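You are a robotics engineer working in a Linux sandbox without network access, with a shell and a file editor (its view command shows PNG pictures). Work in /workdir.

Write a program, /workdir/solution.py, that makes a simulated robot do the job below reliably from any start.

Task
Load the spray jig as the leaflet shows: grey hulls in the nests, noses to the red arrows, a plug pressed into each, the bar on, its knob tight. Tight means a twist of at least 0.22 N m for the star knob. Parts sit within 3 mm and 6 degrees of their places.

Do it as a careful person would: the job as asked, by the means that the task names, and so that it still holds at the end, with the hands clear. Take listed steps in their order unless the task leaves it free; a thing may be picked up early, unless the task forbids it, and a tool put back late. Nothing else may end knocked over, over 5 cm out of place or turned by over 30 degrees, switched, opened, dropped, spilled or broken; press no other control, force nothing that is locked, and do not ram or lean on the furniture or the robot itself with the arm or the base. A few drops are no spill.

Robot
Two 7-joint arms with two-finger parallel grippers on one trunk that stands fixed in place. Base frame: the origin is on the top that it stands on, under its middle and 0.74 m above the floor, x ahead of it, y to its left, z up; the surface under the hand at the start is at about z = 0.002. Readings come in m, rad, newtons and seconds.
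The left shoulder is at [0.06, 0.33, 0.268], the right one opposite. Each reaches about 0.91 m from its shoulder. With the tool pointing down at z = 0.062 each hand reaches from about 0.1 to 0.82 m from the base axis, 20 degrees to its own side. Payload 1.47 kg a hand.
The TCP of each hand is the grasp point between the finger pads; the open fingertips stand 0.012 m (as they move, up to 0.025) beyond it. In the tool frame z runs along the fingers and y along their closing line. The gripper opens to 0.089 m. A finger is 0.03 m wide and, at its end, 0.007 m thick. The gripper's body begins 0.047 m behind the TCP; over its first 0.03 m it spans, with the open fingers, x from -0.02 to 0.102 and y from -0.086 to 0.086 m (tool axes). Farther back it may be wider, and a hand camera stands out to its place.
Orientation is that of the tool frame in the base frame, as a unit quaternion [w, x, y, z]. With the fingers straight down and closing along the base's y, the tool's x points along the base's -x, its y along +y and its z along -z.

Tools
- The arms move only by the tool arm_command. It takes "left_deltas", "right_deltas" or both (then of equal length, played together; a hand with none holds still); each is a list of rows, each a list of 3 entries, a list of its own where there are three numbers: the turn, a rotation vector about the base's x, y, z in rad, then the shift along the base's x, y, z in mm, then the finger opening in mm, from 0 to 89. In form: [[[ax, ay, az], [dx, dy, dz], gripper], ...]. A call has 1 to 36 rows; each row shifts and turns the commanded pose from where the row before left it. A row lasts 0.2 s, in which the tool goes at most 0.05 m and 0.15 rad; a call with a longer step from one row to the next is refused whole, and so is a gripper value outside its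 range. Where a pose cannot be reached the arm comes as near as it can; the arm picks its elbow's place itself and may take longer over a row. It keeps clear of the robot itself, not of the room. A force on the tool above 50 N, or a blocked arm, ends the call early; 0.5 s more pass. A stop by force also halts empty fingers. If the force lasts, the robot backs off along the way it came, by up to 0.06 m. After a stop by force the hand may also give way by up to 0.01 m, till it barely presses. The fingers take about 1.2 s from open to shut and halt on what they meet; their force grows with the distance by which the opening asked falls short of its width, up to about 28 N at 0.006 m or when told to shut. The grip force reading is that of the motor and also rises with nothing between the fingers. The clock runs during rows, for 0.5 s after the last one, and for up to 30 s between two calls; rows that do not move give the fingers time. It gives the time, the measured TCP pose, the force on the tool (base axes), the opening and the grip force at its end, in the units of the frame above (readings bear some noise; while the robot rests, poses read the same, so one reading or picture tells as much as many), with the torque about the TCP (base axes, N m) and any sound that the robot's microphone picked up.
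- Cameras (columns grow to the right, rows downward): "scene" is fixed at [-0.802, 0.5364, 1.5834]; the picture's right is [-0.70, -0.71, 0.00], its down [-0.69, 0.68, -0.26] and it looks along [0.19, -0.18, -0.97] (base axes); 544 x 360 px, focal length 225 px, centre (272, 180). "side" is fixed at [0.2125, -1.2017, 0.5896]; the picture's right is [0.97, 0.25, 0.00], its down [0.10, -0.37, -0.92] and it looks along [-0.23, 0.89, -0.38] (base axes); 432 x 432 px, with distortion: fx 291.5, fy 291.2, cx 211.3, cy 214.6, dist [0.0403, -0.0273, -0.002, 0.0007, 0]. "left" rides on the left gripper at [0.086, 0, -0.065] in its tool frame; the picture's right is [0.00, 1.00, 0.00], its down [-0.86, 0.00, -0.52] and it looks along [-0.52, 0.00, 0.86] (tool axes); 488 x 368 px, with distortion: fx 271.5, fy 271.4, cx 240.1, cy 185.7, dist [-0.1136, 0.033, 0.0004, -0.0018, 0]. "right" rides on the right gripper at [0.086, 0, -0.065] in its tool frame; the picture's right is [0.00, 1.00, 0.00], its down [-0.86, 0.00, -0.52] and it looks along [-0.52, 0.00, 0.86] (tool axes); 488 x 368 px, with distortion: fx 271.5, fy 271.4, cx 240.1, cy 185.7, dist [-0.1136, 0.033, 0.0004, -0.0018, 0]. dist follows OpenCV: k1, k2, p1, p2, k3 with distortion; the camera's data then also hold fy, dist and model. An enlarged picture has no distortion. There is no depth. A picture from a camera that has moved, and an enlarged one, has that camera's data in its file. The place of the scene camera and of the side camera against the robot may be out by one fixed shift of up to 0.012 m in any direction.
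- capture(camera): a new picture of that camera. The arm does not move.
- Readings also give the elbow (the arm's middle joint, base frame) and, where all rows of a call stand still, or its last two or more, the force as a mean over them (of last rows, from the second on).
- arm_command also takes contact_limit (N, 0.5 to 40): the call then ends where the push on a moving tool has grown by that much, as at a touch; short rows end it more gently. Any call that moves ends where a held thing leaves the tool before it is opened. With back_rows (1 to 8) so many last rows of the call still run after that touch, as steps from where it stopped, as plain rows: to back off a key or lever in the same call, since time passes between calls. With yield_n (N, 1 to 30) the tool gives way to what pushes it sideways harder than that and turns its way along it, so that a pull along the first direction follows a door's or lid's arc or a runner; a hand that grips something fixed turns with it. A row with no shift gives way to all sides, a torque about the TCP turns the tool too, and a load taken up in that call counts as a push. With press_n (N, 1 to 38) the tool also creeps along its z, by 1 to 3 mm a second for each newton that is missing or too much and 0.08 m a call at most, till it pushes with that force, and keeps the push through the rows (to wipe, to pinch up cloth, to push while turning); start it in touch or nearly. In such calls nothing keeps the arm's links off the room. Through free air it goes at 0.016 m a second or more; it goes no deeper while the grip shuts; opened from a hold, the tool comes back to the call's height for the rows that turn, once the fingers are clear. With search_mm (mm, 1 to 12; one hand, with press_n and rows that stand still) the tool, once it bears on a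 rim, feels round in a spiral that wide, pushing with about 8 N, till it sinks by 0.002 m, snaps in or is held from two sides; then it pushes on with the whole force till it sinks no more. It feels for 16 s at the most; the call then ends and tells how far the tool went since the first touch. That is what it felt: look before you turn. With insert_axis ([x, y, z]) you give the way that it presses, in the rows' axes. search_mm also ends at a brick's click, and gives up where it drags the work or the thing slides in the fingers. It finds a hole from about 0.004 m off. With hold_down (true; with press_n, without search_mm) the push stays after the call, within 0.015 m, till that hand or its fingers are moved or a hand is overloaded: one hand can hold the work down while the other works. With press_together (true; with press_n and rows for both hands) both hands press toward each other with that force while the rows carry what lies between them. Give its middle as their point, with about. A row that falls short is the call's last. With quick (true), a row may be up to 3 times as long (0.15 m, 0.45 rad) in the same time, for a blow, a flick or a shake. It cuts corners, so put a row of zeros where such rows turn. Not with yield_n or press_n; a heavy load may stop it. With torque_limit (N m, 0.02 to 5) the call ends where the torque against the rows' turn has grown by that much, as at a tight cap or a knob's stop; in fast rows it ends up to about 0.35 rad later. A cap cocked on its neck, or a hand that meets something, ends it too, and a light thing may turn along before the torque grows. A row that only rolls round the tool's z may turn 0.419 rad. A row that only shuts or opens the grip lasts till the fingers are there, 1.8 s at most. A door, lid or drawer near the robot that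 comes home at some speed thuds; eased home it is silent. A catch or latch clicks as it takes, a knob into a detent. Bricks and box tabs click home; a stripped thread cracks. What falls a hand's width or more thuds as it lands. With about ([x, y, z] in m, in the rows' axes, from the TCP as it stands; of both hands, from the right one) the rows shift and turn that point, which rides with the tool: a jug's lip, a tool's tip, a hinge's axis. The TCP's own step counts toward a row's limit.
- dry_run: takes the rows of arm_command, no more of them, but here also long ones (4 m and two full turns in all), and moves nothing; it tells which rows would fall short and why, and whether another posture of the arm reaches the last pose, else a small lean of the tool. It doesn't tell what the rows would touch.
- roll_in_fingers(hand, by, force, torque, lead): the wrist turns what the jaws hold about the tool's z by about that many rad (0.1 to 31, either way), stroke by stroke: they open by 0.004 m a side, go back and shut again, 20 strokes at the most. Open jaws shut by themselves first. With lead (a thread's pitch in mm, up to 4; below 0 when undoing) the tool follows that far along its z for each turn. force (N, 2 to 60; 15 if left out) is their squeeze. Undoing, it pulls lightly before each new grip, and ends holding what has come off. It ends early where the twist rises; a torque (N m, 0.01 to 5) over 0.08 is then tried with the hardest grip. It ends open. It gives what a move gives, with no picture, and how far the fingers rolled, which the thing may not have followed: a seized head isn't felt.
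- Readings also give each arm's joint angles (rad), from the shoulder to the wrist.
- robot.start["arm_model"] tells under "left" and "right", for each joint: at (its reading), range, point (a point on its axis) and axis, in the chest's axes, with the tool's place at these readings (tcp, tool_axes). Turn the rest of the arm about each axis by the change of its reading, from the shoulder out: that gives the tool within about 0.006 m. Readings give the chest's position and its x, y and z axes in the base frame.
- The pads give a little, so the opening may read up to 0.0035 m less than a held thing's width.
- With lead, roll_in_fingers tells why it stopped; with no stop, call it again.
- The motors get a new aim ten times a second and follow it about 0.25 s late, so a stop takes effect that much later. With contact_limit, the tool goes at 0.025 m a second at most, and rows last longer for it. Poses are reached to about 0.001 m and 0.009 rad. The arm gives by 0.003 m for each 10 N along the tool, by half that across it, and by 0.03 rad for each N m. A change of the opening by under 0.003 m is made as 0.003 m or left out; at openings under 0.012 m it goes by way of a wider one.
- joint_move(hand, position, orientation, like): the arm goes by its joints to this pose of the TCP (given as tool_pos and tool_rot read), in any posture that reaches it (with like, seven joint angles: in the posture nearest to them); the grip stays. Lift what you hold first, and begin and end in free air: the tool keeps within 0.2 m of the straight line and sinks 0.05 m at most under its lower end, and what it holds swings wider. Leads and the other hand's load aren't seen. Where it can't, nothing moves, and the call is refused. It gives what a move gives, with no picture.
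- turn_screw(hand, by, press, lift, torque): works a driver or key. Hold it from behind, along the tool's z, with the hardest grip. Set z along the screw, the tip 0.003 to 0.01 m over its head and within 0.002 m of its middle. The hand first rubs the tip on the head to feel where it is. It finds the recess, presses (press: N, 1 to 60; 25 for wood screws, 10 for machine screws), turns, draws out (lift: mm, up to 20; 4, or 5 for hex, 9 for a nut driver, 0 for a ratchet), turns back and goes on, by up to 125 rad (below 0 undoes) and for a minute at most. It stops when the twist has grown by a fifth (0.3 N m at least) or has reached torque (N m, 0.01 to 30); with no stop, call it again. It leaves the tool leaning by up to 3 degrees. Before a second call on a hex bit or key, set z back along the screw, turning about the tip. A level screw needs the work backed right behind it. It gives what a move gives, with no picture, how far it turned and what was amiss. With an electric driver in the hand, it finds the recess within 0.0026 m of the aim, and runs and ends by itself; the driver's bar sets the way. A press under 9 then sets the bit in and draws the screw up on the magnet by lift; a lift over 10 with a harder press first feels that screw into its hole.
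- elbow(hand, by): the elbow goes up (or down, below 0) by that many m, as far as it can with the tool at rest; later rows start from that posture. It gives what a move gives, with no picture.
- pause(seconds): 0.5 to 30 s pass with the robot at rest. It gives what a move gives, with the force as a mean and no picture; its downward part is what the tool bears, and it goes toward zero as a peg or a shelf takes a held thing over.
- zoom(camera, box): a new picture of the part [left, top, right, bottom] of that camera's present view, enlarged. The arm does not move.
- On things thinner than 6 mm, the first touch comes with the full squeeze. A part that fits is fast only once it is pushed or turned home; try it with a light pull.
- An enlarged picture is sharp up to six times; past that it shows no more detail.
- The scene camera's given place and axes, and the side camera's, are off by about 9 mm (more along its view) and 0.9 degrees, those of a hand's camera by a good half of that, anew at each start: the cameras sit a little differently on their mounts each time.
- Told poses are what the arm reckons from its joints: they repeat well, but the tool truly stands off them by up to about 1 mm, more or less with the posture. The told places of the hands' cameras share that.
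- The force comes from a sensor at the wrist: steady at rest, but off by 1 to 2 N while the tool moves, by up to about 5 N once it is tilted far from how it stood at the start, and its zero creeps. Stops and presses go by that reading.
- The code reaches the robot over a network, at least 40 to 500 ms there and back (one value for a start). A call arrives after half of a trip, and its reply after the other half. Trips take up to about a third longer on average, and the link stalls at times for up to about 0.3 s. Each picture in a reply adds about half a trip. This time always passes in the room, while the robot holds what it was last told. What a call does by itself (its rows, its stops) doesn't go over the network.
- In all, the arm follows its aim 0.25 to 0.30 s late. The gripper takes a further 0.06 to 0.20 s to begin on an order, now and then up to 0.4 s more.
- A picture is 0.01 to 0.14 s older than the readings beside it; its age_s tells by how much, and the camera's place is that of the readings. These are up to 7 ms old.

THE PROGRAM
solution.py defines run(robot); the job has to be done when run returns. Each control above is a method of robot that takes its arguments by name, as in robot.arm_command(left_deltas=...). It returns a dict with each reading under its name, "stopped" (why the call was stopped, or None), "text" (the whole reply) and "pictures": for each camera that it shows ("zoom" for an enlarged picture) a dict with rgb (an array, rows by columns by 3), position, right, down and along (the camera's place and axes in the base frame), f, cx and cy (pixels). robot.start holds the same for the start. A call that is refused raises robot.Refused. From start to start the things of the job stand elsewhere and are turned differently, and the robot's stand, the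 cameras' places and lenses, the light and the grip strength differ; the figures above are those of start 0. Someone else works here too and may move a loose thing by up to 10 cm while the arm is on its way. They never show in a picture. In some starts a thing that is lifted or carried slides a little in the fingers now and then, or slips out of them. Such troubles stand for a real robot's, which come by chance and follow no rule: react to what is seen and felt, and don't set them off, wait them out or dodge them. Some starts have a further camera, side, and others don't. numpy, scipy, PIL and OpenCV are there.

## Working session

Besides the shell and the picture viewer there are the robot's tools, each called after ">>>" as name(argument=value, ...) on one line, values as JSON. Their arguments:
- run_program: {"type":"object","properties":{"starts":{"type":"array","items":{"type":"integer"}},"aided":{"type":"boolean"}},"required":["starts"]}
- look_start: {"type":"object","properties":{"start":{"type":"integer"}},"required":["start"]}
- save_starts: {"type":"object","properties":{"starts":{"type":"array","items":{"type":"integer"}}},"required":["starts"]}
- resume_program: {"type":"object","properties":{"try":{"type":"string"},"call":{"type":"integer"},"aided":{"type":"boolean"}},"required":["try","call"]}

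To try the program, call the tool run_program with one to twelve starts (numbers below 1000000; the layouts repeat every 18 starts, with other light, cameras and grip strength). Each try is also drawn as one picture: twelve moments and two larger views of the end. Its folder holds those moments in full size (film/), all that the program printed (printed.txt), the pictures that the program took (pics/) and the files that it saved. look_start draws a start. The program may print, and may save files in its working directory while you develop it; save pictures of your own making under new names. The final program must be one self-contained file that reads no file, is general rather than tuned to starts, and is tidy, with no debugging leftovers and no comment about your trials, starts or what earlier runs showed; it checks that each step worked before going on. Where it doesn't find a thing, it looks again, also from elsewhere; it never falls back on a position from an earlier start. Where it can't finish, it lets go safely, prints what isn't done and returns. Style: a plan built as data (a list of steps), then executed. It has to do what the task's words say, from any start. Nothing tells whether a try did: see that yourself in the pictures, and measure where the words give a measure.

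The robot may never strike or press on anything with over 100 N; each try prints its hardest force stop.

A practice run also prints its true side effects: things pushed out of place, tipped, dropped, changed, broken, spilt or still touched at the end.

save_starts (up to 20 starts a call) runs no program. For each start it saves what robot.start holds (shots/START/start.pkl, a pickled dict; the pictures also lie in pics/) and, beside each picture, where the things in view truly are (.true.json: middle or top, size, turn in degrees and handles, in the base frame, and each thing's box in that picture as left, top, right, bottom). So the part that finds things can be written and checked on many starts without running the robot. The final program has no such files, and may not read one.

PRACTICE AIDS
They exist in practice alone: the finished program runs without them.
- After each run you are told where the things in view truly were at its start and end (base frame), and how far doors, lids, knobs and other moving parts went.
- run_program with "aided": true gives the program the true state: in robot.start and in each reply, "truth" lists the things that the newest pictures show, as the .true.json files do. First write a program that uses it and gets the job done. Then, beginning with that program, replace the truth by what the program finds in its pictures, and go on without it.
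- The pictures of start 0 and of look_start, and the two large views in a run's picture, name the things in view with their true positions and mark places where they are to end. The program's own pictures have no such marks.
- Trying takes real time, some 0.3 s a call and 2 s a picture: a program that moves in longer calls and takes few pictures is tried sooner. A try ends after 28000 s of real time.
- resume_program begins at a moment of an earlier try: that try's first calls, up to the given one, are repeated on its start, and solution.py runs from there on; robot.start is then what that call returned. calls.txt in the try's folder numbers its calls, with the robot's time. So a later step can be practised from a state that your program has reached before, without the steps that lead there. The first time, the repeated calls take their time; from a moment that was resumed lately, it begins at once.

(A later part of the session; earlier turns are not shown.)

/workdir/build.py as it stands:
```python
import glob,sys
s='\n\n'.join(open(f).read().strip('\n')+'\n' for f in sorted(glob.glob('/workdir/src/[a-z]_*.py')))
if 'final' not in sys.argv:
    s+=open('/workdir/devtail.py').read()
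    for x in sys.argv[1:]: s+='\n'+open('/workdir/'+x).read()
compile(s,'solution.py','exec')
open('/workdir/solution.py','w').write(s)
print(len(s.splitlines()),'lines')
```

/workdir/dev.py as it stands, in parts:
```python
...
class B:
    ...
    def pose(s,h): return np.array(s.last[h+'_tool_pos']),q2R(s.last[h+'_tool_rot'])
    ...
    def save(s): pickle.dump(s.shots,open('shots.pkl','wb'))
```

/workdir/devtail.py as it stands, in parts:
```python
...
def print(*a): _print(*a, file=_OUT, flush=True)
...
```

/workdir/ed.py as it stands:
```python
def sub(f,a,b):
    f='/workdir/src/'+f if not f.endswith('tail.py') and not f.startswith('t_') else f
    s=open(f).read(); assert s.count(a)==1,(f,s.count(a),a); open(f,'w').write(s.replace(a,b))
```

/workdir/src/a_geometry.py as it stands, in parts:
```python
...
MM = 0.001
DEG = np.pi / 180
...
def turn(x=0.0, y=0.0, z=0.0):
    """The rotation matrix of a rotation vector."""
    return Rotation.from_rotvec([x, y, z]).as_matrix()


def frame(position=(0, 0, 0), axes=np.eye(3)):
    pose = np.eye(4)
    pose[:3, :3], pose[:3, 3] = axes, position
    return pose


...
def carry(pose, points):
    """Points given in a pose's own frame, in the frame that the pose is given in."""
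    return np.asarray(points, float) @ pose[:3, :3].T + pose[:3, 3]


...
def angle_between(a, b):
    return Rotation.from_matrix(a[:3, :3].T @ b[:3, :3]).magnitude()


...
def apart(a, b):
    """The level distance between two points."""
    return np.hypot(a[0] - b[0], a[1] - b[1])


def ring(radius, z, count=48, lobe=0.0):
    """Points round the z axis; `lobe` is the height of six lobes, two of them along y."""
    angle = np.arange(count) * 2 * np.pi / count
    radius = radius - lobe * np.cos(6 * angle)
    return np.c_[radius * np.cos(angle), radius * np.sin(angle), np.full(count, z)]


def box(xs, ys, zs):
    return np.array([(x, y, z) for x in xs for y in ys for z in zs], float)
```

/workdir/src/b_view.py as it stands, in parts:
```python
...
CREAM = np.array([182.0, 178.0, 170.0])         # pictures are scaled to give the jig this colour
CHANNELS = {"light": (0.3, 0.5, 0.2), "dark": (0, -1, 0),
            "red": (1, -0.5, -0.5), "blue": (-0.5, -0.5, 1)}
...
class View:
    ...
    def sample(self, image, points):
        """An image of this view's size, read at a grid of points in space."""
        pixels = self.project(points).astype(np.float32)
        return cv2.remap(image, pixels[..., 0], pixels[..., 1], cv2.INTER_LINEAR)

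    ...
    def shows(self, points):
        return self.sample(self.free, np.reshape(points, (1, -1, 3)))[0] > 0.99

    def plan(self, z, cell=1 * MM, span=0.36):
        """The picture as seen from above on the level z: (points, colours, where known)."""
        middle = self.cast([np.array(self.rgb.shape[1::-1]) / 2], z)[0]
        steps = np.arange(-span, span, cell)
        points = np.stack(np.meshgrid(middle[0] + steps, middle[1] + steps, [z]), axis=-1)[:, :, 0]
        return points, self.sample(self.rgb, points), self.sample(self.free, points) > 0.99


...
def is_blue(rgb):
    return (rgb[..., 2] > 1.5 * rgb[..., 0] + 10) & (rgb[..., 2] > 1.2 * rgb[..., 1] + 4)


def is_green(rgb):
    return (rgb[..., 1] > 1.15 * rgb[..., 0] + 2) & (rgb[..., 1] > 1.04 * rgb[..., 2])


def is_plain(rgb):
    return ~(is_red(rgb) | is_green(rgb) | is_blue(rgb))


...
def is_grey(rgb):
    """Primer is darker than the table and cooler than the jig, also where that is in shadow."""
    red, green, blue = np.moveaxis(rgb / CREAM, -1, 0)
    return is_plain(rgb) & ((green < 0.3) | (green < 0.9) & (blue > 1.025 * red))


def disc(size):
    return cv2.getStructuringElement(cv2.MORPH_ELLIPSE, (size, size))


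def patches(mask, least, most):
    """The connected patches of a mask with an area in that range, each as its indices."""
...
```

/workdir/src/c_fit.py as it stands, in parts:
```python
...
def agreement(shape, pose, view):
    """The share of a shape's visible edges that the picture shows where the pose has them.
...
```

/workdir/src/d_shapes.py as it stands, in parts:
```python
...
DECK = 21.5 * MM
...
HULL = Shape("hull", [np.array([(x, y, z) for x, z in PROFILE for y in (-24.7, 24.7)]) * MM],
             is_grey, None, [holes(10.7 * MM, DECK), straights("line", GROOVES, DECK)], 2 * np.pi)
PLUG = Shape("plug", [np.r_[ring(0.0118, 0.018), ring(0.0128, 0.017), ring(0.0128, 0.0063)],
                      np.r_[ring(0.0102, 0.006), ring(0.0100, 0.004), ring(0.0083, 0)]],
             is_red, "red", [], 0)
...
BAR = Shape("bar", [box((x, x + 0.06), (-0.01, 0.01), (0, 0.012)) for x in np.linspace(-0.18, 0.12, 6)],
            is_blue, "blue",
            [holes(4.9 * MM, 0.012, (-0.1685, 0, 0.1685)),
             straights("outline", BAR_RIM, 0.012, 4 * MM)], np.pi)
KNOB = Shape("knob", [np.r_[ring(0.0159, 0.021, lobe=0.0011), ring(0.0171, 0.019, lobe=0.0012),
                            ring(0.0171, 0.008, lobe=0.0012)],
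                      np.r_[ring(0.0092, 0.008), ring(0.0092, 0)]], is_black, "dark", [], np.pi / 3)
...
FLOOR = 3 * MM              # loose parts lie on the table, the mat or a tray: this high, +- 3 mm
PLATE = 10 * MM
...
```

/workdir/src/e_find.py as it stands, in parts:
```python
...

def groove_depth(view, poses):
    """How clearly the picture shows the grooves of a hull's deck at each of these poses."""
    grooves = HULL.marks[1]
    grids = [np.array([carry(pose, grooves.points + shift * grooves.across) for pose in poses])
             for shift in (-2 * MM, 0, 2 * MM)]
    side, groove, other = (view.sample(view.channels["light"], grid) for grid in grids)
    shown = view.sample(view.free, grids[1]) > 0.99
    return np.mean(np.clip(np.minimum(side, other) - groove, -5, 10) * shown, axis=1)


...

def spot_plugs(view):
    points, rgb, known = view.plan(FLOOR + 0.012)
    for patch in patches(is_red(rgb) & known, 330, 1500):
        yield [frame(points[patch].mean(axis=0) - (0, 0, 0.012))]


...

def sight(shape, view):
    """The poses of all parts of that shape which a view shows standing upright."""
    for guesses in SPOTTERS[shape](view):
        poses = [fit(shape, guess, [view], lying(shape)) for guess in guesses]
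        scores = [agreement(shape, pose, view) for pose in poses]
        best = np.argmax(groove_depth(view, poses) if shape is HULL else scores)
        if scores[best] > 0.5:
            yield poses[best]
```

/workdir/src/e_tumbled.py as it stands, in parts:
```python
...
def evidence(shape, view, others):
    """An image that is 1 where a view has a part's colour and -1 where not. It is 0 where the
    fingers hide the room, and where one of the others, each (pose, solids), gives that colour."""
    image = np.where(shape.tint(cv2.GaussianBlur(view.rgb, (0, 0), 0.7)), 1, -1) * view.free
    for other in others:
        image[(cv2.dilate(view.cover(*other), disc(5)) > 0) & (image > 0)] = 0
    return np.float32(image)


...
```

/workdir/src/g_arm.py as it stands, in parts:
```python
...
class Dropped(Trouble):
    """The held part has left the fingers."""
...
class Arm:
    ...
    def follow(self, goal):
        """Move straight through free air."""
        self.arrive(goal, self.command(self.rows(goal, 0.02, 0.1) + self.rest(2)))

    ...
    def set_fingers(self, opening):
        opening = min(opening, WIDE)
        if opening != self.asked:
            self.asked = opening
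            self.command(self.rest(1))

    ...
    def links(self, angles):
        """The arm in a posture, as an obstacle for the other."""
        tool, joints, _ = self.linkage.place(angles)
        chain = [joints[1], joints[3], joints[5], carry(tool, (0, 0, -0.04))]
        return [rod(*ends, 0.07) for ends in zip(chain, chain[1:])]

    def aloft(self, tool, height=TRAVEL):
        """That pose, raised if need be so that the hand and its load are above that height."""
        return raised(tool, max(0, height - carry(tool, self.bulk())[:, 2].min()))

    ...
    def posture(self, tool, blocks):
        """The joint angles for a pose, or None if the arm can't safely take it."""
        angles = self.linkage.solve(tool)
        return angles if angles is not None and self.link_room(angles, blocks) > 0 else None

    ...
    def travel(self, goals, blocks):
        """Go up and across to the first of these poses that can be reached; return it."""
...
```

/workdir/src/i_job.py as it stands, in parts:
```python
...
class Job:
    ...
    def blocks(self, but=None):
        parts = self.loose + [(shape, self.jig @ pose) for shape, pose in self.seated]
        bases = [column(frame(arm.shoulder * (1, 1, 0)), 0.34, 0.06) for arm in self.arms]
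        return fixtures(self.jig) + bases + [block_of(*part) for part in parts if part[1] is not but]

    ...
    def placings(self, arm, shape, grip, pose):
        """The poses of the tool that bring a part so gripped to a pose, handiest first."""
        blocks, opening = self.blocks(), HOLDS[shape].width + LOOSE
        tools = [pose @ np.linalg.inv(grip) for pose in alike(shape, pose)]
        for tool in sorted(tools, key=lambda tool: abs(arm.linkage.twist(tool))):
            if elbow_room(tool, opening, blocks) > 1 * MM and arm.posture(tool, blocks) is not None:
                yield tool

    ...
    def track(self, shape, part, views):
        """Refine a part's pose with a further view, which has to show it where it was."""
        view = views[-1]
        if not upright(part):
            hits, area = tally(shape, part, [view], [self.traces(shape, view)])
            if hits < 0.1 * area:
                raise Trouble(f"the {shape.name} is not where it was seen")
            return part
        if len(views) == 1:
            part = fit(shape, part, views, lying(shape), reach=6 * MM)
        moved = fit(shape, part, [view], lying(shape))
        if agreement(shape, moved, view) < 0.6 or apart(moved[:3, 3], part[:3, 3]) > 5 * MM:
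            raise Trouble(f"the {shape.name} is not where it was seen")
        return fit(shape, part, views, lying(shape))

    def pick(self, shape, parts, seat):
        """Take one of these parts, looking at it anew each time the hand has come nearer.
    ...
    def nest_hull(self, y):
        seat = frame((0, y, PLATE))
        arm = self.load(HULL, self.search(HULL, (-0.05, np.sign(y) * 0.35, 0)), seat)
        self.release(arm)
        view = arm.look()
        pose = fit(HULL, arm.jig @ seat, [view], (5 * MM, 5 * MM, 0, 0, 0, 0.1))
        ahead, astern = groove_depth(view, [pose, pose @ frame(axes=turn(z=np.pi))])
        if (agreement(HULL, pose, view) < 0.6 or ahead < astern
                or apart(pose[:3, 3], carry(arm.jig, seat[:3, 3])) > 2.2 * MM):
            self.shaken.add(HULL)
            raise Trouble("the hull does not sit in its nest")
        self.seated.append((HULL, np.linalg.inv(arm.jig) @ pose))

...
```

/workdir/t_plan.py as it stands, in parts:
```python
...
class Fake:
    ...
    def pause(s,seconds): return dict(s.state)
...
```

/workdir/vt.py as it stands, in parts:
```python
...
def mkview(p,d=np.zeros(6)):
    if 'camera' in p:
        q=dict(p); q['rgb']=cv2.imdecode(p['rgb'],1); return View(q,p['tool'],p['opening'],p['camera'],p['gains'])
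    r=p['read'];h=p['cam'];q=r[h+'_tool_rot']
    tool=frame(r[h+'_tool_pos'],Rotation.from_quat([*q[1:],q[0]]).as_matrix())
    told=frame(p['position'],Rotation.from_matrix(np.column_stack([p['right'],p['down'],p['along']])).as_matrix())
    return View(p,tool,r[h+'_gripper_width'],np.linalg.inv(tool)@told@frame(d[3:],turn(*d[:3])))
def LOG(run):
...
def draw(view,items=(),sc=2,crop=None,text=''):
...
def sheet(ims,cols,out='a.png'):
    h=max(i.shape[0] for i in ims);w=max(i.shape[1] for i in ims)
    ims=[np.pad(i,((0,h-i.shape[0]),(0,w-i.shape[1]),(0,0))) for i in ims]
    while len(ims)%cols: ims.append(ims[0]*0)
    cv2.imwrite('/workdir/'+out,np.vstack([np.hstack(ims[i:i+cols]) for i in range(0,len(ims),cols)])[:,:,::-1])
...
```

```bash
cd /workdir && python3 - <<'EOF'
from ed import sub
s=open('src/e_find.py').read()
a=s.index('def groove_depth'); b=s.index('def spot_plugs')
s=s[:a]+'''def hull_at(view, hole):
    """The pose of a hull with its hole there: so turned that it is grey all over and the grooves
    on its deck show best."""
    poses = [frame(hole, turn(z=yaw * DEG)) for yaw in np.arange(0, 360, 1.5)]

    def read(image, points):
        return view.sample(image, np.array([carry(pose, points) for pose in poses]))

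    grooves = HULL.marks[1]
    side, groove, other = (read(view.channels["light"], grooves.points + shift * grooves.across)
                           for shift in (-2 * MM, 0, 2 * MM))
    depth = np.clip(np.minimum(side, other) - groove, -5, 10) * (read(view.free, grooves.points) > 0.99)
    top = box(np.linspace(-0.052, 0.042, 20), np.linspace(-0.022, 0.022, 8), [0.018])
    outside = ~is_grey(read(view.rgb, top)) & (read(view.free, top) > 0.99)
    return poses[np.argmax(depth.mean(axis=1) - 40 * outside.mean(axis=1))]


def spot_hulls(view):
    """A hull is a dark hole amid grey."""
    points, rgb, known = view.plan(FLOOR + DECK)
    light = rgb @ np.float32(CHANNELS["light"])
    dark = light < 0.5 * cv2.morphologyEx(light, cv2.MORPH_CLOSE, np.ones((25, 25)))
    dark = cv2.morphologyEx(np.uint8(dark & known), cv2.MORPH_OPEN, disc(11))
    for patch in patches(dark, 200, 520):
        hole = points[patch].mean(axis=0) - (0, 0, DECK)
        rim = view.sample(view.rgb, hole + ring(0.015, DECK)[None])
        if np.mean(is_blue(rim) | is_green(rim)) < 0.15:
            yield [hull_at(view, hole)]


'''+s[b:]
s=s.replace('''        best = np.argmax(groove_depth(view, poses) if shape is HULL else scores)
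        if scores[best] > 0.5:
            yield poses[best]''','''        if max(scores) > 0.5:
            yield poses[np.argmax(scores)]''')
open('src/e_find.py','w').write(s)
EOF
python3 q4.py; sed -i 's/- 40 \* outside/- 80 * outside/' src/e_find.py; python3 q4.py;  sed -i 's/- 80 \* outside/- 20 * outside/' src/e_find.py; python3 q4.py
```

```text
miss runs/026_start9 13 [0.333, 0.403, 0.017]
false runs/028_start26 8 [173.2  -1.5   2. ] yaw 154.4 up [0. 0.] 0.52
false runs/028_start26 11 [172.9  -2.2   2.2] yaw 69.5 up [0. 0.] 0.53
false runs/028_start27 32 [131.6 -36.4   2.6] yaw -22.3 up [0. 0.] 0.54
bad runs/028_start36 26 179 [0.456, -0.237, 0.017]
false runs/031_start26 16 [177.8  -1.3   1.8] yaw 138.5 up [0. 0.] 0.55
false runs/031_start26 35 [184.2 -56.3   2.1] yaw 75.0 up [0. 0.] 0.57
bad runs/031_start35 35 178 [0.369, -0.309, 0.017]
miss runs/032_start38 8 [0.402, 0.283, 0.017]
false runs/032_start44 32 [183.5 -58.1   2.2] yaw 62.5 up [0. 0.] 0.51
241 bad 2 miss 2 false 6 [0.3 0.6 1. ]
miss runs/026_start9 13 [0.333, 0.403, 0.017]
false runs/028_start26 8 [173.2  -1.5   2. ] yaw 154.4 up [0. 0.] 0.52
false runs/028_start26 11 [172.9  -2.2   2.2] yaw 69.5 up [0. 0.] 0.53
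false runs/028_start27 32 [131.6 -36.4   2.6] yaw -22.3 up [0. 0.] 0.54
bad runs/028_start36 26 179 [0.456, -0.237, 0.017]
false runs/031_start26 16 [177.8  -1.3   1.8] yaw 138.5 up [0. 0.] 0.55
false runs/031_start26 35 [184.2 -56.3   2.1] yaw 75.0 up [0. 0.] 0.57
bad runs/031_start35 32 8 [0.413, -0.349, 0.017]
bad runs/031_start35 35 178 [0.369, -0.309, 0.017]
miss runs/032_start38 8 [0.402, 0.283, 0.017]
false runs/032_start44 32 [183.5 -58.1   2.2] yaw 62.5 up [0. 0.] 0.51
241 bad 3 miss 2 false 6 [0.3 0.6 5.4]
miss runs/026_start9 13 [0.333, 0.403, 0.017]
false runs/026_start9 22 [ 8.3 -0.8  3.3] yaw -18.9 up [0. 0.] 0.5
false runs/028_start26 8 [173.2  -1.5   2. ] yaw 154.4 up [0. 0.] 0.52
false runs/028_start26 11 [172.9  -2.2   2.2] yaw 69.5 up [0. 0.] 0.53
false runs/028_start27 32 [131.6 -36.5   2.7] yaw -22.6 up [0. 0.] 0.55
bad runs/028_start36 26 179 [0.456, -0.237, 0.017]
false runs/031_start26 16 [177.8  -1.3   1.8] yaw 138.5 up [0. 0.] 0.55
miss runs/032_start38 8 [0.402, 0.283, 0.017]
false runs/032_start44 8 [176.6   0.4   2.8] yaw 121.2 up [0. 0.] 0.52
false runs/032_start44 32 [183.5 -58.1   2.2] yaw 62.5 up [0. 0.] 0.51
241 bad 1 miss 2 false 7 [0.3 0.6 0.9]
```

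```bash
cd /workdir && cat > q1.py <<'EOF'
from vt import *
ims=[]
for run,k,c in (('026_start9',13,(0.333,0.403,0.025)),('028_start36',26,(0.456,-0.237,0.025)),('031_start35',35,(0.369,-0.309,0.025)),('032_start38',8,(0.402,0.283,0.025)),('031_start26',16,(0.178,0,0.02))):
    v=mkview(LOG(run)[k]); ims.append(draw(v,[],2,(c,280),f'{run} {k}'))
    v.rgb=np.float32(is_grey(v.rgb)[...,None]*np.array([200,200,200])); ims.append(draw(v,[],2,(c,280),''))
sheet(ims[::2]+ims[1::2],5)
EOF
python3 q1.py
```

```text
(no output)
```

View /workdir/a.png

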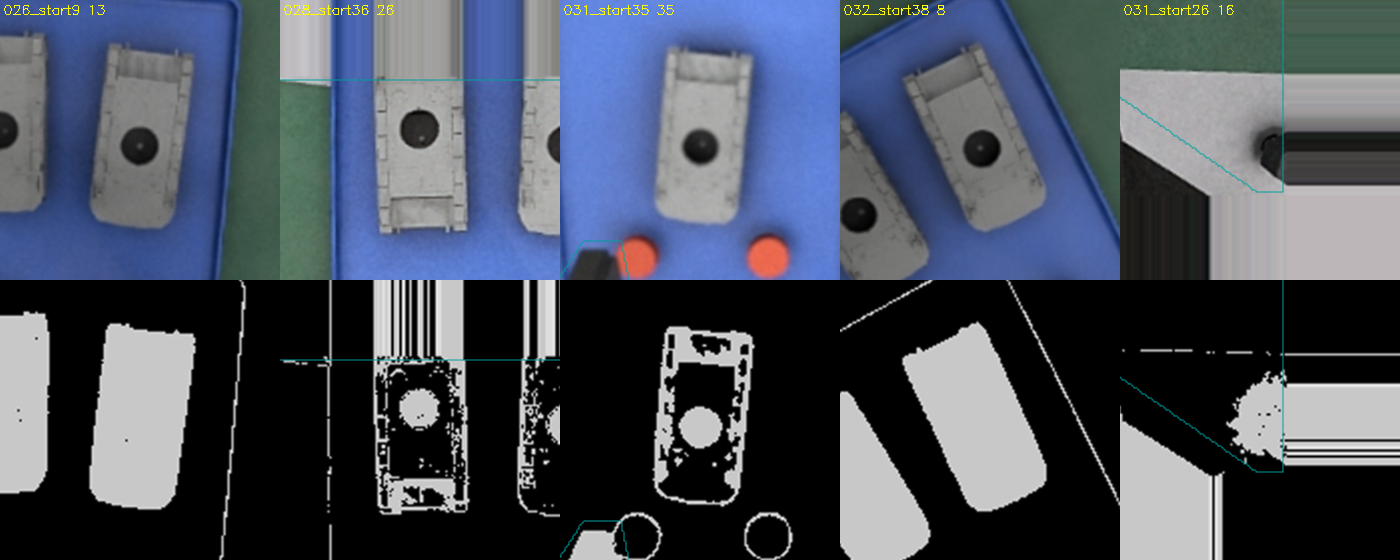

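```bash
cd /workdir && python3 - <<'EOF'
from ed import sub
sub('e_find.py',"outside = ~is_grey(read(view.rgb, top))","outside = ~is_plain(read(view.rgb, top))")
sub('e_find.py',"- 20 * outside","- 40 * outside")
sub('e_find.py',"so turned that it is grey all over and","so turned that no colour shows within it and")
sub('e_find.py','''        rim = view.sample(view.rgb, hole + ring(0.015, DECK)[None])
        if np.mean(is_blue(rim) | is_green(rim)) < 0.15:''','''        rim = hole + ring(0.015, DECK)[None]
        colours = view.sample(view.rgb, rim)
        if np.mean(is_blue(colours) | is_green(colours) | ~view.shows(rim)) < 0.15:''')
EOF
python3 q4.py; cat > q5.py <<'EOF'
from vt import *
import os
for d in sorted(glob.glob('runs/028_start*')+glob.glob('runs/03[1-9]*_start*')):
    L=LOG(os.path.basename(d)); H=[];J=[];T=[]
    for k,p in enumerate(L):
        if not p.get('truth') or p.get('jig') is None or p.get('held') or 'overlook' not in p['tag']: continue
        v=mkview(p)
        def med(pts):
            s=v.shows(pts)
            if s.mean()<0.9: return
            c=np.median(v.sample(v.rgb,pts[None])[0][s],axis=0)/CREAM; return c[1],c[2]/c[0]
        for t in p['truth']:
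            if t['name'].endswith('hull') and t.get('tilt',0)<1 and t['centre'][2]<0.0195:
                m=med(carry(frame(t['centre'],turn(z=(t['yaw']-90)*DEG)),box((-0.025,-0.018,0.02,0.028),(-0.01,0,0.01),[0.01])))
                if m: H.append(m)
        m=med(carry(p['jig'],box((0.052,0.058),(-0.083,0,0.083),[PLATE])))
        if m: J.append(m)
        pts=box(np.arange(0.05,0.6,0.01),np.arange(-0.55,0.55,0.01),[0]); pts=pts[v.shows(pts)]
        if len(pts):
            c=v.sample(v.rgb,pts[None])[0]; ok=is_plain(c)&(abs(carry(np.linalg.inv(p['jig']),pts)[:,0])>0.2)&(pts[:,0]<0.2)&(np.hypot(pts[:,0],pts[:,1])>0.15)
            if ok.sum()>50: c=np.median(c[ok],axis=0)/CREAM; T.append((c[1],c[2]/c[0]))
    f=lambda A: '-' if not A else f"g {np.min(A,0)[0]:.2f}-{np.max(A,0)[0]:.2f} b/r {np.min(A,0)[1]:.3f}-{np.max(A,0)[1]:.3f}"
    print(d[5:],'hull',f(H),'| jig',f(J),'| table',f(T))
EOF
python3 q5.py
```

```text
miss runs/026_start9 13 [0.333, 0.403, 0.017]
miss runs/032_start38 8 [0.402, 0.283, 0.017]
241 bad 0 miss 2 false 0 [0.3 0.6 0.9]
028_start26 hull g 0.69-0.87 b/r 1.043-1.057 | jig g 0.98-0.98 b/r 0.976-0.976 | table g 0.76-1.02 b/r 1.052-1.068
028_start27 hull g 0.66-0.90 b/r 1.051-1.060 | jig g 0.96-0.96 b/r 1.003-1.003 | table g 0.89-1.21 b/r 1.069-1.082
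028_start28 hull g 0.70-0.84 b/r 1.040-1.075 | jig g 0.89-0.93 b/r 0.988-1.009 | table g 0.94-1.12 b/r 1.049-1.074
028_start29 hull g 0.58-0.89 b/r 1.047-1.070 | jig g 0.85-0.90 b/r 1.003-1.009 | table g 0.77-1.10 b/r 1.063-1.079
028_start30 hull g 0.63-0.75 b/r 1.041-1.065 | jig g 0.78-0.98 b/r 0.982-1.003 | table g 0.83-1.20 b/r 1.059-1.102
028_start31 hull g 0.68-0.93 b/r 1.049-1.070 | jig g 0.76-0.99 b/r 0.981-1.011 | table g 0.88-1.34 b/r 1.063-1.077
028_start32 hull g 0.65-0.84 b/r 1.061-1.072 | jig g 0.99-1.02 b/r 1.000-1.010 | table g 0.71-1.09 b/r 1.064-1.082
028_start33 hull g 0.61-0.77 b/r 1.054-1.062 | jig g 0.85-1.22 b/r 0.990-1.004 | table g 0.86-1.14 b/r 1.056-1.087
028_start34 hull g 0.60-0.85 b/r 1.047-1.063 | jig g 0.81-0.96 b/r 0.988-1.001 | table g 0.88-1.15 b/r 1.050-1.073
028_start35 hull g 0.64-0.93 b/r 1.040-1.070 | jig g 0.87-1.05 b/r 0.994-1.006 | table g 0.85-1.18 b/r 1.047-1.073
028_start36 hull g 0.62-0.97 b/r 1.029-1.062 | jig g 0.86-0.86 b/r 1.009-1.009 | table g 0.72-1.10 b/r 1.059-1.084
028_start37 hull g 0.65-0.85 b/r 1.046-1.063 | jig g 0.73-1.02 b/r 0.982-1.002 | table g 0.77-1.11 b/r 1.034-1.070
031_start26 hull g 0.68-0.87 b/r 1.049-1.075 | jig g 0.89-1.00 b/r 0.997-1.005 | table g 0.80-1.10 b/r 1.054-1.087
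031_start28 hull g 0.67-0.84 b/r 1.053-1.060 | jig g 0.81-0.82 b/r 1.017-1.018 | table g 0.82-1.23 b/r 1.035-1.069
031_start29 hull g 0.62-0.88 b/r 1.048-1.063 | jig g 0.93-1.17 b/r 1.001-1.003 | table g 0.82-1.23 b/r 1.060-1.078
031_start32 hull g 0.66-0.83 b/r 1.059-1.073 | jig g 0.97-0.97 b/r 1.002-1.002 | table g 0.83-1.08 b/r 1.063-1.078
031_start33 hull g 0.64-0.80 b/r 1.050-1.064 | jig g 0.95-1.00 b/r 1.002-1.011 | table g 0.87-1.03 b/r 1.068-1.084
031_start34 hull g 0.60-0.84 b/r 1.050-1.059 | jig g 0.91-0.91 b/r 1.008-1.008 | table g 0.85-1.11 b/r 1.059-1.074
031_start35 hull g 0.67-0.95 b/r 1.045-1.070 | jig g 0.94-0.94 b/r 1.009-1.009 | table g 0.92-1.22 b/r 1.053-1.074
031_start37 hull g 0.71-0.88 b/r 1.051-1.056 | jig g 0.96-0.96 b/r 1.015-1.015 | table g 0.84-1.11 b/r 1.045-1.074
032_start30 hull g 0.64-0.80 b/r 1.044-1.068 | jig g 0.93-1.14 b/r 1.006-1.014 | table g 0.86-1.18 b/r 1.064-1.091
032_start38 hull g 0.59-0.86 b/r 1.055-1.065 | jig g 1.02-1.02 b/r 0.993-0.993 | table g 0.84-1.29 b/r 1.057-1.086
032_start39 hull g 0.60-0.82 b/r 1.045-1.066 | jig g 0.96-0.96 b/r 1.006-1.006 | table g 0.78-1.10 b/r 1.065-1.078
032_start40 hull g 0.57-0.80 b/r 1.047-1.062 | jig g 0.96-0.96 b/r 1.004-1.004 | table g 0.75-1.01 b/r 1.052-1.072
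032_start41 hull g 0.64-0.94 b/r 1.050-1.060 | jig g 1.04-1.09 b/r 1.002-1.009 | table g 0.90-1.16 b/r 1.053-1.072
032_start42 hull g 0.67-0.92 b/r 1.053-1.069 | jig g 0.95-0.97 b/r 1.004-1.019 | table g 0.86-1.18 b/r 1.070-1.096
032_start43 hull g 0.65-0.88 b/r 1.043-1.065 | jig g 0.90-1.04 b/r 1.000-1.003 | table g 0.89-1.09 b/r 1.069-1.074
032_start44 hull g 0.70-0.89 b/r 1.053-1.063 | jig g 0.89-1.03 b/r 1.003-1.003 | table g 0.87-1.08 b/r 1.067-1.076
```

```bash
cd /workdir && cat > q5.py <<'EOF'
from vt import *
import os
R=[]
for d in sorted(glob.glob('runs/028_start*')+glob.glob('runs/03[1-9]*_start*')):
    L=LOG(os.path.basename(d))
    for k,p in enumerate(L):
        if not p.get('truth') or p.get('jig') is None or k%2 and 'overlook' not in p['tag']: continue
        v=mkview(p)
        def med(pts):
            s=v.shows(pts)
            if s.mean()<0.9: return np.nan
            return np.median(v.sample(v.rgb,pts[None])[0][s],axis=0)[1]/CREAM[1]
        H=[med(carry(frame(t['centre'],turn(z=(t['yaw']-90)*DEG)),box((-0.025,-0.018,0.02,0.028),(-0.01,0,0.01),[0.01]))) for t in p['truth'] if t['name'].endswith('hull') and t.get('tilt',0)<1 and t['centre'][2]<0.0225]
        H=[h for h in H if h==h]
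        J=med(carry(p['jig'],box((0.052,0.058),(-0.083,0,0.083),[PLATE])))
        pts=box(np.arange(0.05,0.6,0.01),np.arange(-0.55,0.55,0.01),[0]); pts=pts[v.shows(pts)]; T=np.nan
        if len(pts):
            c=v.sample(v.rgb,pts[None])[0]; ok=is_plain(c)&(abs(carry(np.linalg.inv(p['jig']),pts)[:,0])>0.2)&(pts[:,0]<0.2)&(np.hypot(pts[:,0],pts[:,1])>0.15)
            if ok.sum()>50: T=np.median(c[ok],axis=0)[1]/CREAM[1]
        px=v.rgb[v.free>0.5]; g=px[is_green(px)]; b=px[is_blue(px)]
        R.append(('overlook' in p['tag'],np.mean(H) if H else np.nan,J,T,np.median(g[:,1]) if len(g)>2000 else np.nan,np.median(b[:,2]) if len(b)>8000 else np.nan,len(g)/len(px),len(b)/len(px),v.rgb.mean()))
R=np.array(R); np.save('q5.npy',R)
P=lambda a: np.nanpercentile(a,(1,5,25,50,75,95,99)).round(2)
for name,S in (('over',R[R[:,0]==1]),('near',R[R[:,0]==0])):
    o,H,J,T,G,B,fg,fb,M=S.T
    print(name,len(S),'no ref',np.mean(np.isnan(G)&np.isnan(B)).round(3),'no mat',np.isnan(G).mean().round(3))
    for n,a in (('H',H),('T',T),('J',J),('G',G),('B',B),('M',M),('H/G',H/G*90),('T/G',T/G*90),('J/G',J/G*90),('H/B',H/B*180),('B/G',B/G),('H/T',H/T)): print('  ',n,P(a))
EOF
python3 q5.py
```

```text
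over 474 no ref 0.0 no mat 0.0
   H [0.61 0.66 0.74 0.79 0.84 0.91 0.95]
   T [0.74 0.8  0.9  0.98 1.06 1.14 1.23]
   J [0.74 0.78 0.87 0.93 0.97 1.13 1.18]
   G [ 84.1   88.57  94.15  99.25 103.59 112.6  121.8 ]
   B [127.56 136.24 151.15 165.27 179.6  196.82 209.4 ]
   M [100.19 107.51 116.73 124.64 133.48 144.91 153.95]
   H/G [0.55 0.6  0.69 0.72 0.75 0.78 0.81]
   T/G [0.71 0.76 0.83 0.88 0.94 1.05 1.1 ]
   J/G [0.68 0.69 0.79 0.82 0.86 1.06 1.08]
   H/B [0.61 0.74 0.81 0.88 0.93 0.98 1.04]
   B/G [1.38 1.44 1.57 1.66 1.75 1.88 1.91]
   H/T [0.64 0.67 0.74 0.8  0.86 0.97 1.01]
near 866 no ref 0.002 no mat 0.043
   H [0.4  0.45 0.55 0.63 0.7  0.79 0.84]
   T [0.73 0.81 0.92 1.   1.09 1.2  1.27]
   J [0.5  0.62 0.79 0.85 0.92 1.04 1.12]
   G [ 68.16  75.9   86.18  93.44 100.34 112.29 120.64]
   B [ 95.33 106.45 129.96 150.31 168.71 195.07 210.25]
   M [ 76.97  83.14  92.61 100.32 110.92 129.34 140.82]
   H/G [0.39 0.45 0.54 0.61 0.68 0.79 0.91]
   T/G [0.71 0.75 0.89 0.98 1.05 1.24 1.38]
   J/G [0.51 0.67 0.75 0.82 0.93 1.03 1.07]
   H/B [0.44 0.49 0.65 0.79 0.91 1.07 1.25]
   B/G [1.08 1.18 1.38 1.61 1.81 2.14 2.42]
   H/T [0.43 0.46 0.56 0.64 0.72 0.82 0.95]
```

```bash
cd /workdir && python3 - <<'EOF'
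from ed import sub
sub('e_find.py','''def sight(shape, view):''','''def confirms(view, shape, pose):
    """Whether a view from nearby shows a part upright at that pose, a hull with its nose that way."""
    return agreement(shape, pose, view) > 0.6 and (
        shape is not HULL or angle_between(pose, hull_at(view, pose[:3, 3])) < 10 * DEG)


def sight(shape, view):''')
sub('i_job.py',"if agreement(shape, moved, view) < 0.6 or apart","if not confirms(view, shape, moved) or apart")
sub('i_job.py','''        ahead, astern = groove_depth(view, [pose, pose @ frame(axes=turn(z=np.pi))])
        if (agreement(HULL, pose, view) < 0.6 or ahead < astern
                or apart(pose[:3, 3], carry(arm.jig, seat[:3, 3])) > 2.2 * MM):
''','''        if not confirms(view, HULL, pose) or apart(pose[:3, 3], carry(arm.jig, seat[:3, 3])) > 2.2 * MM:
''')
sub('e_tumbled.py','''    image = np.where(shape.tint(cv2.GaussianBlur(view.rgb, (0, 0), 0.7)), 1, -1) * view.free
''','''    rgb = cv2.GaussianBlur(view.rgb, (0, 0), 0.7)
    mat = rgb[is_green(rgb), 1]
    exposure = max(1, np.median(mat) / MAT) if len(mat) > 2000 else 1
    image = np.where(shape.tint(rgb / exposure), 1, -1) * view.free
''')
sub('b_view.py','''CHANNELS = {''','''MAT = 97                                        # then the mat is about this green
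CHANNELS = {''')
EOF
grep -n groove_depth src/*; python3 build.py; n=$(grep -n "RESOLVE" runs/032_start44/dev.txt | head -1 | cut -d: -f1); ./L 032_start44 $n $((n+60)) | grep -v "fit resolve\|sight \|fit track" | cut -c1-170
```

```text
1753 lines
 RESOLVE hull x3 rough [364. -107. 18.] -> [365.6 -109.9 10.5] yaw -0.2 up(4.1,-0.1,1.00) tilt 4 | true [0.363, -0.11, 0.023] yaw 90.0 tilt 3 err [-0.7 0.1 -1.5] cpu 3
 CHOOSE right [365.6 -109.9 10.5] yaw -0.2 up(4.1,-0.1,1.00) cost 5.0 att [180. 0. -0.] w 50+6 cpu 1.1
 #111 167s r set_fingers<pick<load<nest_hull [412.1 -120.8 122. ] [166.3 -30.1 -0. ] F[-0.1, 0.2, 0.5] w54.7 
 #112 168s r swing<travel<pick<load [341.1 -109.9 99.7] [179.7 0.1 -0. ] F[0.1, 0.2, 0.1] w54.7 
 #113 pic44 r look<pick<load<nest_hull 
 #114 171s r feel<sink<pick<load [341.7 -109.7 61.3] [179.7 0.1 -0. ] F[0.2, 0.2, -0.1] w54.7 
 #115 pic45 r look<pick<load<nest_hull 
 #116 173s r feel<sink<pick<load [341.6 -109.8 36.3] [179.7 0.1 -0. ] F[0.2, 0.2, 0.1] w54.7 
 #117 pic46 r look<pick<load<nest_hull 
 #118 175s r set_fingers<pick<load<nest_hull [341.8 -109.8 36.6] [-179.9 -0.1 -0.5] F[0.1, -0.1, 0.3] w49.7 
 #119 177s r follow<rise_or_fall<rise<pick [341.7 -110.4 107.4] [-179.9 -0.2 -0.5] F[0.2, 0.3, -0.9] w49.7 
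 #120 pic47 r look<regard<pick<load HELD hull [20.4 -0.2 14.3] tilt 3 dyaw 180
 fit regard hull x1 [365.8 -109.9 81.4] yaw 0.1 up(5.2,-0.4,1.00) moved [0.5 0.3 0.2] agree [0.94] | true [0.362, -0.11, 0.093] yaw 90.0 tilt 3 err [0.8 -0. -0.6]
 SLID [365.3 -110.2 81.1] yaw 0.1 up(4.4,-0.4,1.00) [365.8 -109.9 81.4] yaw 0.1 up(5.2,-0.4,1.00)
hull in nest 4: the hull has to be set down and taken anew
 #121 180s r swing<travel<put_aside<make_ready [444.2 -349. 101.8] [90.1 4.6 -0.1] F[0.1, 0.2, -1.0] w49.7 
 SETDOWN [444.4 -375.3 2.8] yaw -90.0 up(0.0,-0.0,1.00) tilt 0 att [90. 5. 0.]
 #122 185s r feel<set_down<put_aside<make_ready [444.8 -349.2 30.1] [90.1 4.6 -0.2] F[-0.2, -0.1, 0.6] w49.7 TOUCH 
 #123 186s r set_fingers<release<set_down<put_aside [444. -349.5 29.9] [89.9 4.8 0.1] F[0.3, 0.1, 0.2] w60.7 
 #124 189s r feel<release<set_down<put_aside [444.1 -345.8 70. ] [89.9 4.8 0.1] F[0.5, 0.3, -0.1] w60.7 
 #125 191s r follow<rise_or_fall<rise<release [443.7 -345.6 100.2] [89.9 4.8 0.1] F[-0.1, 0.1, 0.1] w60.7 
 #126 192s r swing<travel<look_at<overlook [419. -303.2 242.3] [117.3 22.8 -0.1] F[0.2, 0.1, 0.0] w60.7 
 #127 pic48 r look<look_at<overlook<lookouts 
 #128 196s r swing<travel<look_at<examine [478.7 -347. 122.1] [-137.4 -29.9 0.2] F[-0.3, -0.4, 1.1] w60.7 
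 #129 pic49 r look<look_at<examine<search 
 #130 199s r swing<travel<look_at<examine [466.4 -423. 121.5] [122.8 -29.9 -0.2] F[0.4, 0.1, 0.0] w60.7 
 #131 pic50 r look<look_at<examine<search 
```

```bash
cd /workdir && cat > x_drop.py <<'EOF'
_DROPS = {}
def _before(robot):
    seed = int(np.asarray(robot.start["pictures"]["left"]["rgb"]).sum()) % 100000
    rng = _DROPS["rng"] = np.random.default_rng(seed)
    _DROPS.update({HULL: [rng.integers(4)], PLUG: [rng.integers(4)], BAR: [0] * (rng.random() < 0.5), KNOB: [0]})
_load = Job.load
def _w(self, shape, parts, seat):
    rng = _DROPS["rng"]; count = sum(s is shape for s, _ in self.seated)
    if count not in _DROPS[shape]: return _load(self, shape, parts, seat)
    arm, stood = self.pick(shape, parts, seat)
    _DROPS[shape].remove(count)
    where, start = rng.choice([0, 0.4, 0.7, 1]), arm.aim
    with suppress(Trouble, StopIteration):
        if where:
            tool = next(self.placings(arm, shape, arm.grip, arm.jig @ seat))
            arm.travel([frame(start[:3, 3] + where * (tool - start)[:3, 3] * (1, 1, 0), tool[:3, :3])], self.blocks())
        lean = rng.uniform(-1, 1) * {HULL: 20, PLUG: 30, KNOB: 30, BAR: 8}[shape]
        side = rng.uniform(-1, 1) * {HULL: 45, PLUG: 0, KNOB: 0, BAR: 10}[shape]
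        goal = arm.aloft(arm.aim @ frame(axes=turn(x=side * DEG, y=lean * DEG)), 0.078)
        if arm.posture(goal, self.blocks() + arm.other.links(arm.other.angles)) is not None: arm.follow(goal)
    print("DROP", shape.name, where, carry(arm.tool @ arm.grip, shape.middle).round(3))
    arm.held = None; arm.set_fingers(arm.opening + 0.006); self.robot.pause(seconds=1)
    raise Dropped(shape)
Job.load = _w
EOF
python3 build.py x_drop.py
```

```text
1778 lines
```

>>> run_program(starts=[2,3,4,5,6,7], aided=true)

```text
start 2: the program ran to its end; ended at 784 s after 406 calls; force stops 0; side effects: none; picture: runs/033_start2/film.png
truly, at the start (base frame, m): primed hull middle [0.367, 0.358, 0.017], turned -63.0 degrees; primed hull middle [0.402, 0.283, 0.017], turned -68.0 degrees; primed hull middle [0.344, -0.356, 0.017], turned 97.0 degrees; primed hull middle [0.351, -0.438, 0.017], turned -87.0 degrees; clamp bar middle [0.485, -0.109, 0.008], turned -89.0 degrees; masking plug middle [0.259, 0.307, 0.015], turned -65.0 degrees; masking plug middle [0.293, 0.233, 0.015], turned -65.0 degrees; masking plug middle [0.224, -0.366, 0.015], turned -85.0 degrees; masking plug middle [0.231, -0.448, 0.015], turned -85.0 degrees; star knob middle [0.224, 0.022, 0.012], turned -175.0 degrees; blue kitting tray middle [0.303, -0.401, 0.007], turned -85.0 degrees; leaflet middle [0.647, 0.0, 0.133], turned -89.0 degrees; blue kitting tray middle [0.344, 0.302, 0.007], turned -65.0 degrees
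truly, at the end (base frame, m): primed hull middle [0.369, 0.006, 0.021], turned -90.0 degrees; primed hull middle [0.369, 0.081, 0.021], turned -90.0 degrees; primed hull middle [0.368, -0.087, 0.021], turned -90.0 degrees; primed hull middle [0.366, -0.161, 0.021], turned -90.0 degrees; clamp bar middle [0.365, -0.039, 0.048], turned -90.0 degrees; masking plug middle [0.365, 0.006, 0.033], turned -125.0 degrees; masking plug middle [0.362, -0.161, 0.033], turned -44.0 degrees; masking plug middle [0.364, -0.087, 0.033], turned -26.0 degrees; star knob middle [0.365, -0.04, 0.065], turned 152.0 degrees; blue kitting tray middle [0.303, -0.401, 0.007], turned -85.0 degrees; blue kitting tray middle [0.344, 0.301, 0.007], turned -65.0 degrees; shipping label middle [0.259, -0.76, 0.075], turned -90.0 degrees; label feeder middle [0.285, -0.76, 0.038], turned -90.0 degrees; green model box middle [0.074, -0.72, 0.021], turned -2.0 degrees
 END real 857s cpu 49s robot 784s calls 406 pics 134

start 3: the program ran to its end; ended at 877 s after 416 calls; force stops 0; side effects: none; picture: runs/033_start3/film.png
truly, at the start (base frame, m): primed hull middle [0.348, 0.384, 0.017], turned -97.0 degrees; primed hull middle [0.335, 0.304, 0.017], turned -102.0 degrees; primed hull middle [0.355, -0.275, 0.017], turned 102.0 degrees; primed hull middle [0.369, -0.356, 0.017], turned -82.0 degrees; clamp bar middle [0.51, 0.041, 0.008], turned -91.0 degrees; masking plug middle [0.23, 0.404, 0.015], turned -99.0 degrees; masking plug middle [0.217, 0.323, 0.015], turned -99.0 degrees; masking plug middle [0.237, -0.295, 0.015], turned -80.0 degrees; masking plug middle [0.251, -0.376, 0.015], turned -80.0 degrees; star knob middle [0.178, 0.058, 0.011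], turned 75.0 degrees; leaflet middle [0.643, -0.027, 0.133], turned -88.0 degrees; blue kitting tray middle [0.318, -0.323, 0.007], turned -80.0 degrees; blue kitting tray middle [0.297, 0.351, 0.007], turned -99.0 degrees
truly, at the end (base frame, m): primed hull middle [0.369, 0.13, 0.021], turned -90.0 degrees; primed hull middle [0.369, 0.057, 0.021], turned -90.0 degrees; primed hull middle [0.368, -0.111, 0.021], turned -90.0 degrees; primed hull middle [0.369, -0.037, 0.021], turned -90.0 degrees; clamp bar middle [0.366, 0.009, 0.048], turned -90.0 degrees; masking plug middle [0.365, -0.037, 0.033], turned -50.0 degrees; masking plug middle [0.364, -0.111, 0.033], turned -50.0 degrees; star knob middle [0.365, 0.01, 0.065], turned 93.0 degrees; blue kitting tray middle [0.318, -0.323, 0.007], turned -80.0 degrees; blue kitting tray middle [0.298, 0.351, 0.007], turned -99.0 degrees; shipping label middle [0.259, -0.71, 0.075], turned -90.0 degrees; label feeder middle [0.285, -0.71, 0.038], turned -90.0 degrees; green model box middle [0.074, -0.67, 0.021], turned -2.0 degrees
 END real 971s cpu 55s robot 877s calls 416 pics 137

start 4: the program ran to its end; ended at 1874 s after 948 calls; force stops 0; side effects: none; picture: runs/033_start4/film.png
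truly, at the start (base frame, m): primed hull middle [0.348, 0.402, 0.017], turned -95.0 degrees; primed hull middle [0.338, 0.321, 0.017], turned -100.0 degrees; primed hull middle [0.37, -0.316, 0.017], turned 83.0 degrees; primed hull middle [0.357, -0.397, 0.017], turned -101.0 degrees; clamp bar middle [0.453, -0.014, 0.008], turned -84.0 degrees; masking plug middle [0.229, 0.417, 0.015], turned -97.0 degrees; masking plug middle [0.219, 0.335, 0.015], turned -97.0 degrees; masking plug middle [0.252, -0.297, 0.015], turned -99.0 degrees; masking plug middle [0.238, -0.378, 0.015], turned -99.0 degrees; star knob middle [0.192, -0.136, 0.012], turned -145.0 degrees; leaflet middle [0.601, -0.035, 0.133], turned -90.0 degrees; blue kitting tray middle [0.319, -0.35, 0.007], turned -99.0 degrees; blue kitting tray middle [0.299, 0.367, 0.007], turned -97.0 degrees
truly, at the end (base frame, m): primed hull middle [0.319, 0.13, 0.021], turned -90.0 degrees; primed hull middle [0.319, 0.056, 0.021], turned -90.0 degrees; primed hull middle [0.319, -0.037, 0.021], turned -90.0 degrees; primed hull middle [0.32, -0.11, 0.021], turned -90.0 degrees; clamp bar middle [0.222, 0.093, 0.012], turned -85.0 degrees; masking plug middle [0.315, 0.13, 0.033], turned 93.0 degrees; masking plug middle [0.315, 0.056, 0.033], turned -159.0 degrees; masking plug middle [0.316, -0.11, 0.033], turned -69.0 degrees; masking plug middle [0.315, -0.037, 0.033], turned -9.0 degrees; star knob middle [0.192, -0.136, 0.012], turned -145.0 degrees; blue kitting tray middle [0.319, -0.35, 0.007], turned -99.0 degrees; shipping label middle [0.209, -0.71, 0.075], turned -90.0 degrees; label feeder middle [0.235, -0.71, 0.038], turned -90.0 degrees; blue kitting tray middle [0.299, 0.368,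 0.007], turned -97.0 degrees
 END real 2051s cpu 489s robot 1874s calls 948 pics 314

start 5: the program ran to its end; ended at 979 s after 503 calls; force stops 0; side effects: none; picture: runs/033_start5/film.png
truly, at the start (base frame, m): primed hull middle [0.366, 0.371, 0.017], turned -86.0 degrees; primed hull middle [0.368, 0.289, 0.017], turned -91.0 degrees; primed hull middle [0.387, -0.374, 0.017], turned 91.0 degrees; primed hull middle [0.385, -0.456, 0.017], turned -93.0 degrees; clamp bar middle [0.503, -0.081, 0.008], turned -89.0 degrees; masking plug middle [0.246, 0.367, 0.015], turned -88.0 degrees; masking plug middle [0.248, 0.285, 0.015], turned -88.0 degrees; masking plug middle [0.267, -0.371, 0.015], turned -91.0 degrees; masking plug middle [0.265, -0.453, 0.015], turned -91.0 degrees; star knob middle [0.125, 0.032, 0.011], turned 24.0 degrees; blue kitting tray middle [0.322, 0.328, 0.007], turned -88.0 degrees; leaflet middle [0.641, -0.12, 0.133], turned -91.0 degrees; blue kitting tray middle [0.341, -0.414, 0.007], turned -91.0 degrees
truly, at the end (base frame, m): primed hull middle [0.369, 0.006, 0.021], turned -90.0 degrees; primed hull middle [0.369, 0.081, 0.021], turned -90.0 degrees; primed hull middle [0.368, -0.087, 0.021], turned -90.0 degrees; primed hull middle [0.368, -0.16, 0.021], turned -90.0 degrees; clamp bar middle [0.366, -0.04, 0.048], turned -90.0 degrees; masking plug middle [0.365, 0.006, 0.033], turned -131.0 degrees; masking plug middle [0.364, -0.087, 0.033], turned -151.0 degrees; masking plug middle [0.364, -0.16, 0.033], turned -31.0 degrees; blue kitting tray middle [0.342, -0.414, 0.007], turned -91.0 degrees; blue kitting tray middle [0.322, 0.328, 0.007], turned -88.0 degrees; shipping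 label middle [0.259, -0.76, 0.075], turned -90.0 degrees; label feeder middle [0.285, -0.76, 0.038], turned -90.0 degrees; green model box middle [0.074, -0.72, 0.021], turned -2.0 degrees
 END real 1077s cpu 81s robot 979s calls 503 pics 164

start 6: the program ran to its end; ended at 666 s after 359 calls; force stops 0; side effects: none; picture: runs/033_start6/film.png
truly, at the start (base frame, m): primed hull middle [0.418, 0.328, 0.017], turned -82.0 degrees; primed hull middle [0.426, 0.246, 0.017], turned -87.0 degrees; primed hull middle [0.324, -0.352, 0.017], turned 84.0 degrees; primed hull middle [0.312, -0.433, 0.017], turned -100.0 degrees; clamp bar middle [0.462, -0.058, 0.008], turned -89.0 degrees; masking plug middle [0.299, 0.316, 0.015], turned -84.0 degrees; masking plug middle [0.307, 0.234, 0.015], turned -84.0 degrees; masking plug middle [0.205, -0.334, 0.015], turned -98.0 degrees; masking plug middle [0.193, -0.415, 0.015], turned -98.0 degrees; star knob middle [0.188, -0.129, 0.011], turned 15.0 degrees; blue kitting tray middle [0.377, 0.282, 0.007], turned -84.0 degrees; blue kitting tray middle [0.274, -0.386, 0.007], turned -98.0 degrees; leaflet middle [0.638, -0.049, 0.133], turned -89.0 degrees
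truly, at the end (base frame, m): primed hull middle [0.126, -0.158, 0.011], turned -151.0 degrees; primed hull middle [0.367, 0.08, 0.021], turned -89.0 degrees; primed hull middle [0.368, 0.006, 0.021], turned -90.0 degrees; primed hull middle [0.369, -0.085, 0.021], turned -90.0 degrees; clamp bar middle [0.462, -0.058, 0.008], turned -89.0 degrees; masking plug middle [0.205, -0.334, 0.015], turned -98.0 degrees; masking plug middle [0.193, -0.415, 0.015], turned -98.0 degrees; star knob middle [0.184, -0.131, 0.014], turned -2.0 degrees; blue kitting tray middle [0.377, 0.282, 0.007], turned -84.0 degrees; blue kitting tray middle [0.274, -0.386, 0.007], turned -98.0 degrees; shipping label middle [0.259, -0.76, 0.075], turned -90.0 degrees; label feeder middle [0.285, -0.76, 0.038], turned -90.0 degrees; green model box middle [0.074, -0.72, 0.021], turned -2.0 degrees
 END real 697s cpu 133s robot 666s calls 359 pics 126

start 7: the program ran to its end; ended at 1017 s after 500 calls; force stops 0; side effects: none; picture: runs/033_start7/film.png
truly, at the start (base frame, m): primed hull middle [0.334, 0.429, 0.017], turned -63.0 degrees; primed hull middle [0.369, 0.355, 0.017], turned -68.0 degrees; primed hull middle [0.365, -0.31, 0.017], turned 79.0 degrees; primed hull middle [0.346, -0.39, 0.017], turned -105.0 degrees; clamp bar middle [0.503, 0.003, 0.008], turned -92.0 degrees; masking plug middle [0.226, 0.377, 0.015], turned -65.0 degrees; masking plug middle [0.261, 0.303, 0.015], turned -65.0 degrees; masking plug middle [0.248, -0.283, 0.015], turned -103.0 degrees; masking plug middle [0.229, -0.363, 0.015], turned -103.0 degrees; star knob middle [0.205, -0.043, 0.011], turned 175.0 degrees; leaflet middle [0.638, -0.09, 0.133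], turned -89.0 degrees; blue kitting tray middle [0.312, -0.34, 0.007], turned -103.0 degrees; blue kitting tray middle [0.311, 0.372, 0.007], turned -65.0 degrees
truly, at the end (base frame, m): primed hull middle [0.369, 0.057, 0.021], turned -90.0 degrees; primed hull middle [0.369, 0.131, 0.021], turned -90.0 degrees; primed hull middle [0.369, -0.037, 0.021], turned -90.0 degrees; primed hull middle [0.368, -0.111, 0.021], turned -90.0 degrees; clamp bar middle [0.366, 0.01, 0.048], turned -90.0 degrees; masking plug middle [0.364, -0.111, 0.033], turned -73.0 degrees; masking plug middle [0.365, -0.037, 0.033], turned -73.0 degrees; star knob middle [0.365, 0.01, 0.065], turned 90.0 degrees; blue kitting tray middle [0.312, 0.373, 0.007], turned -65.0 degrees; blue kitting tray middle [0.312, -0.34, 0.007], turned -103.0 degrees; shipping label middle [0.259, -0.71, 0.075], turned -90.0 degrees; label feeder middle [0.285, -0.71, 0.038], turned -90.0 degrees; green model box middle [0.074, -0.67, 0.021], turned -2.0 degrees
 END real 1055s cpu 80s robot 1017s calls 500 pics 164
```

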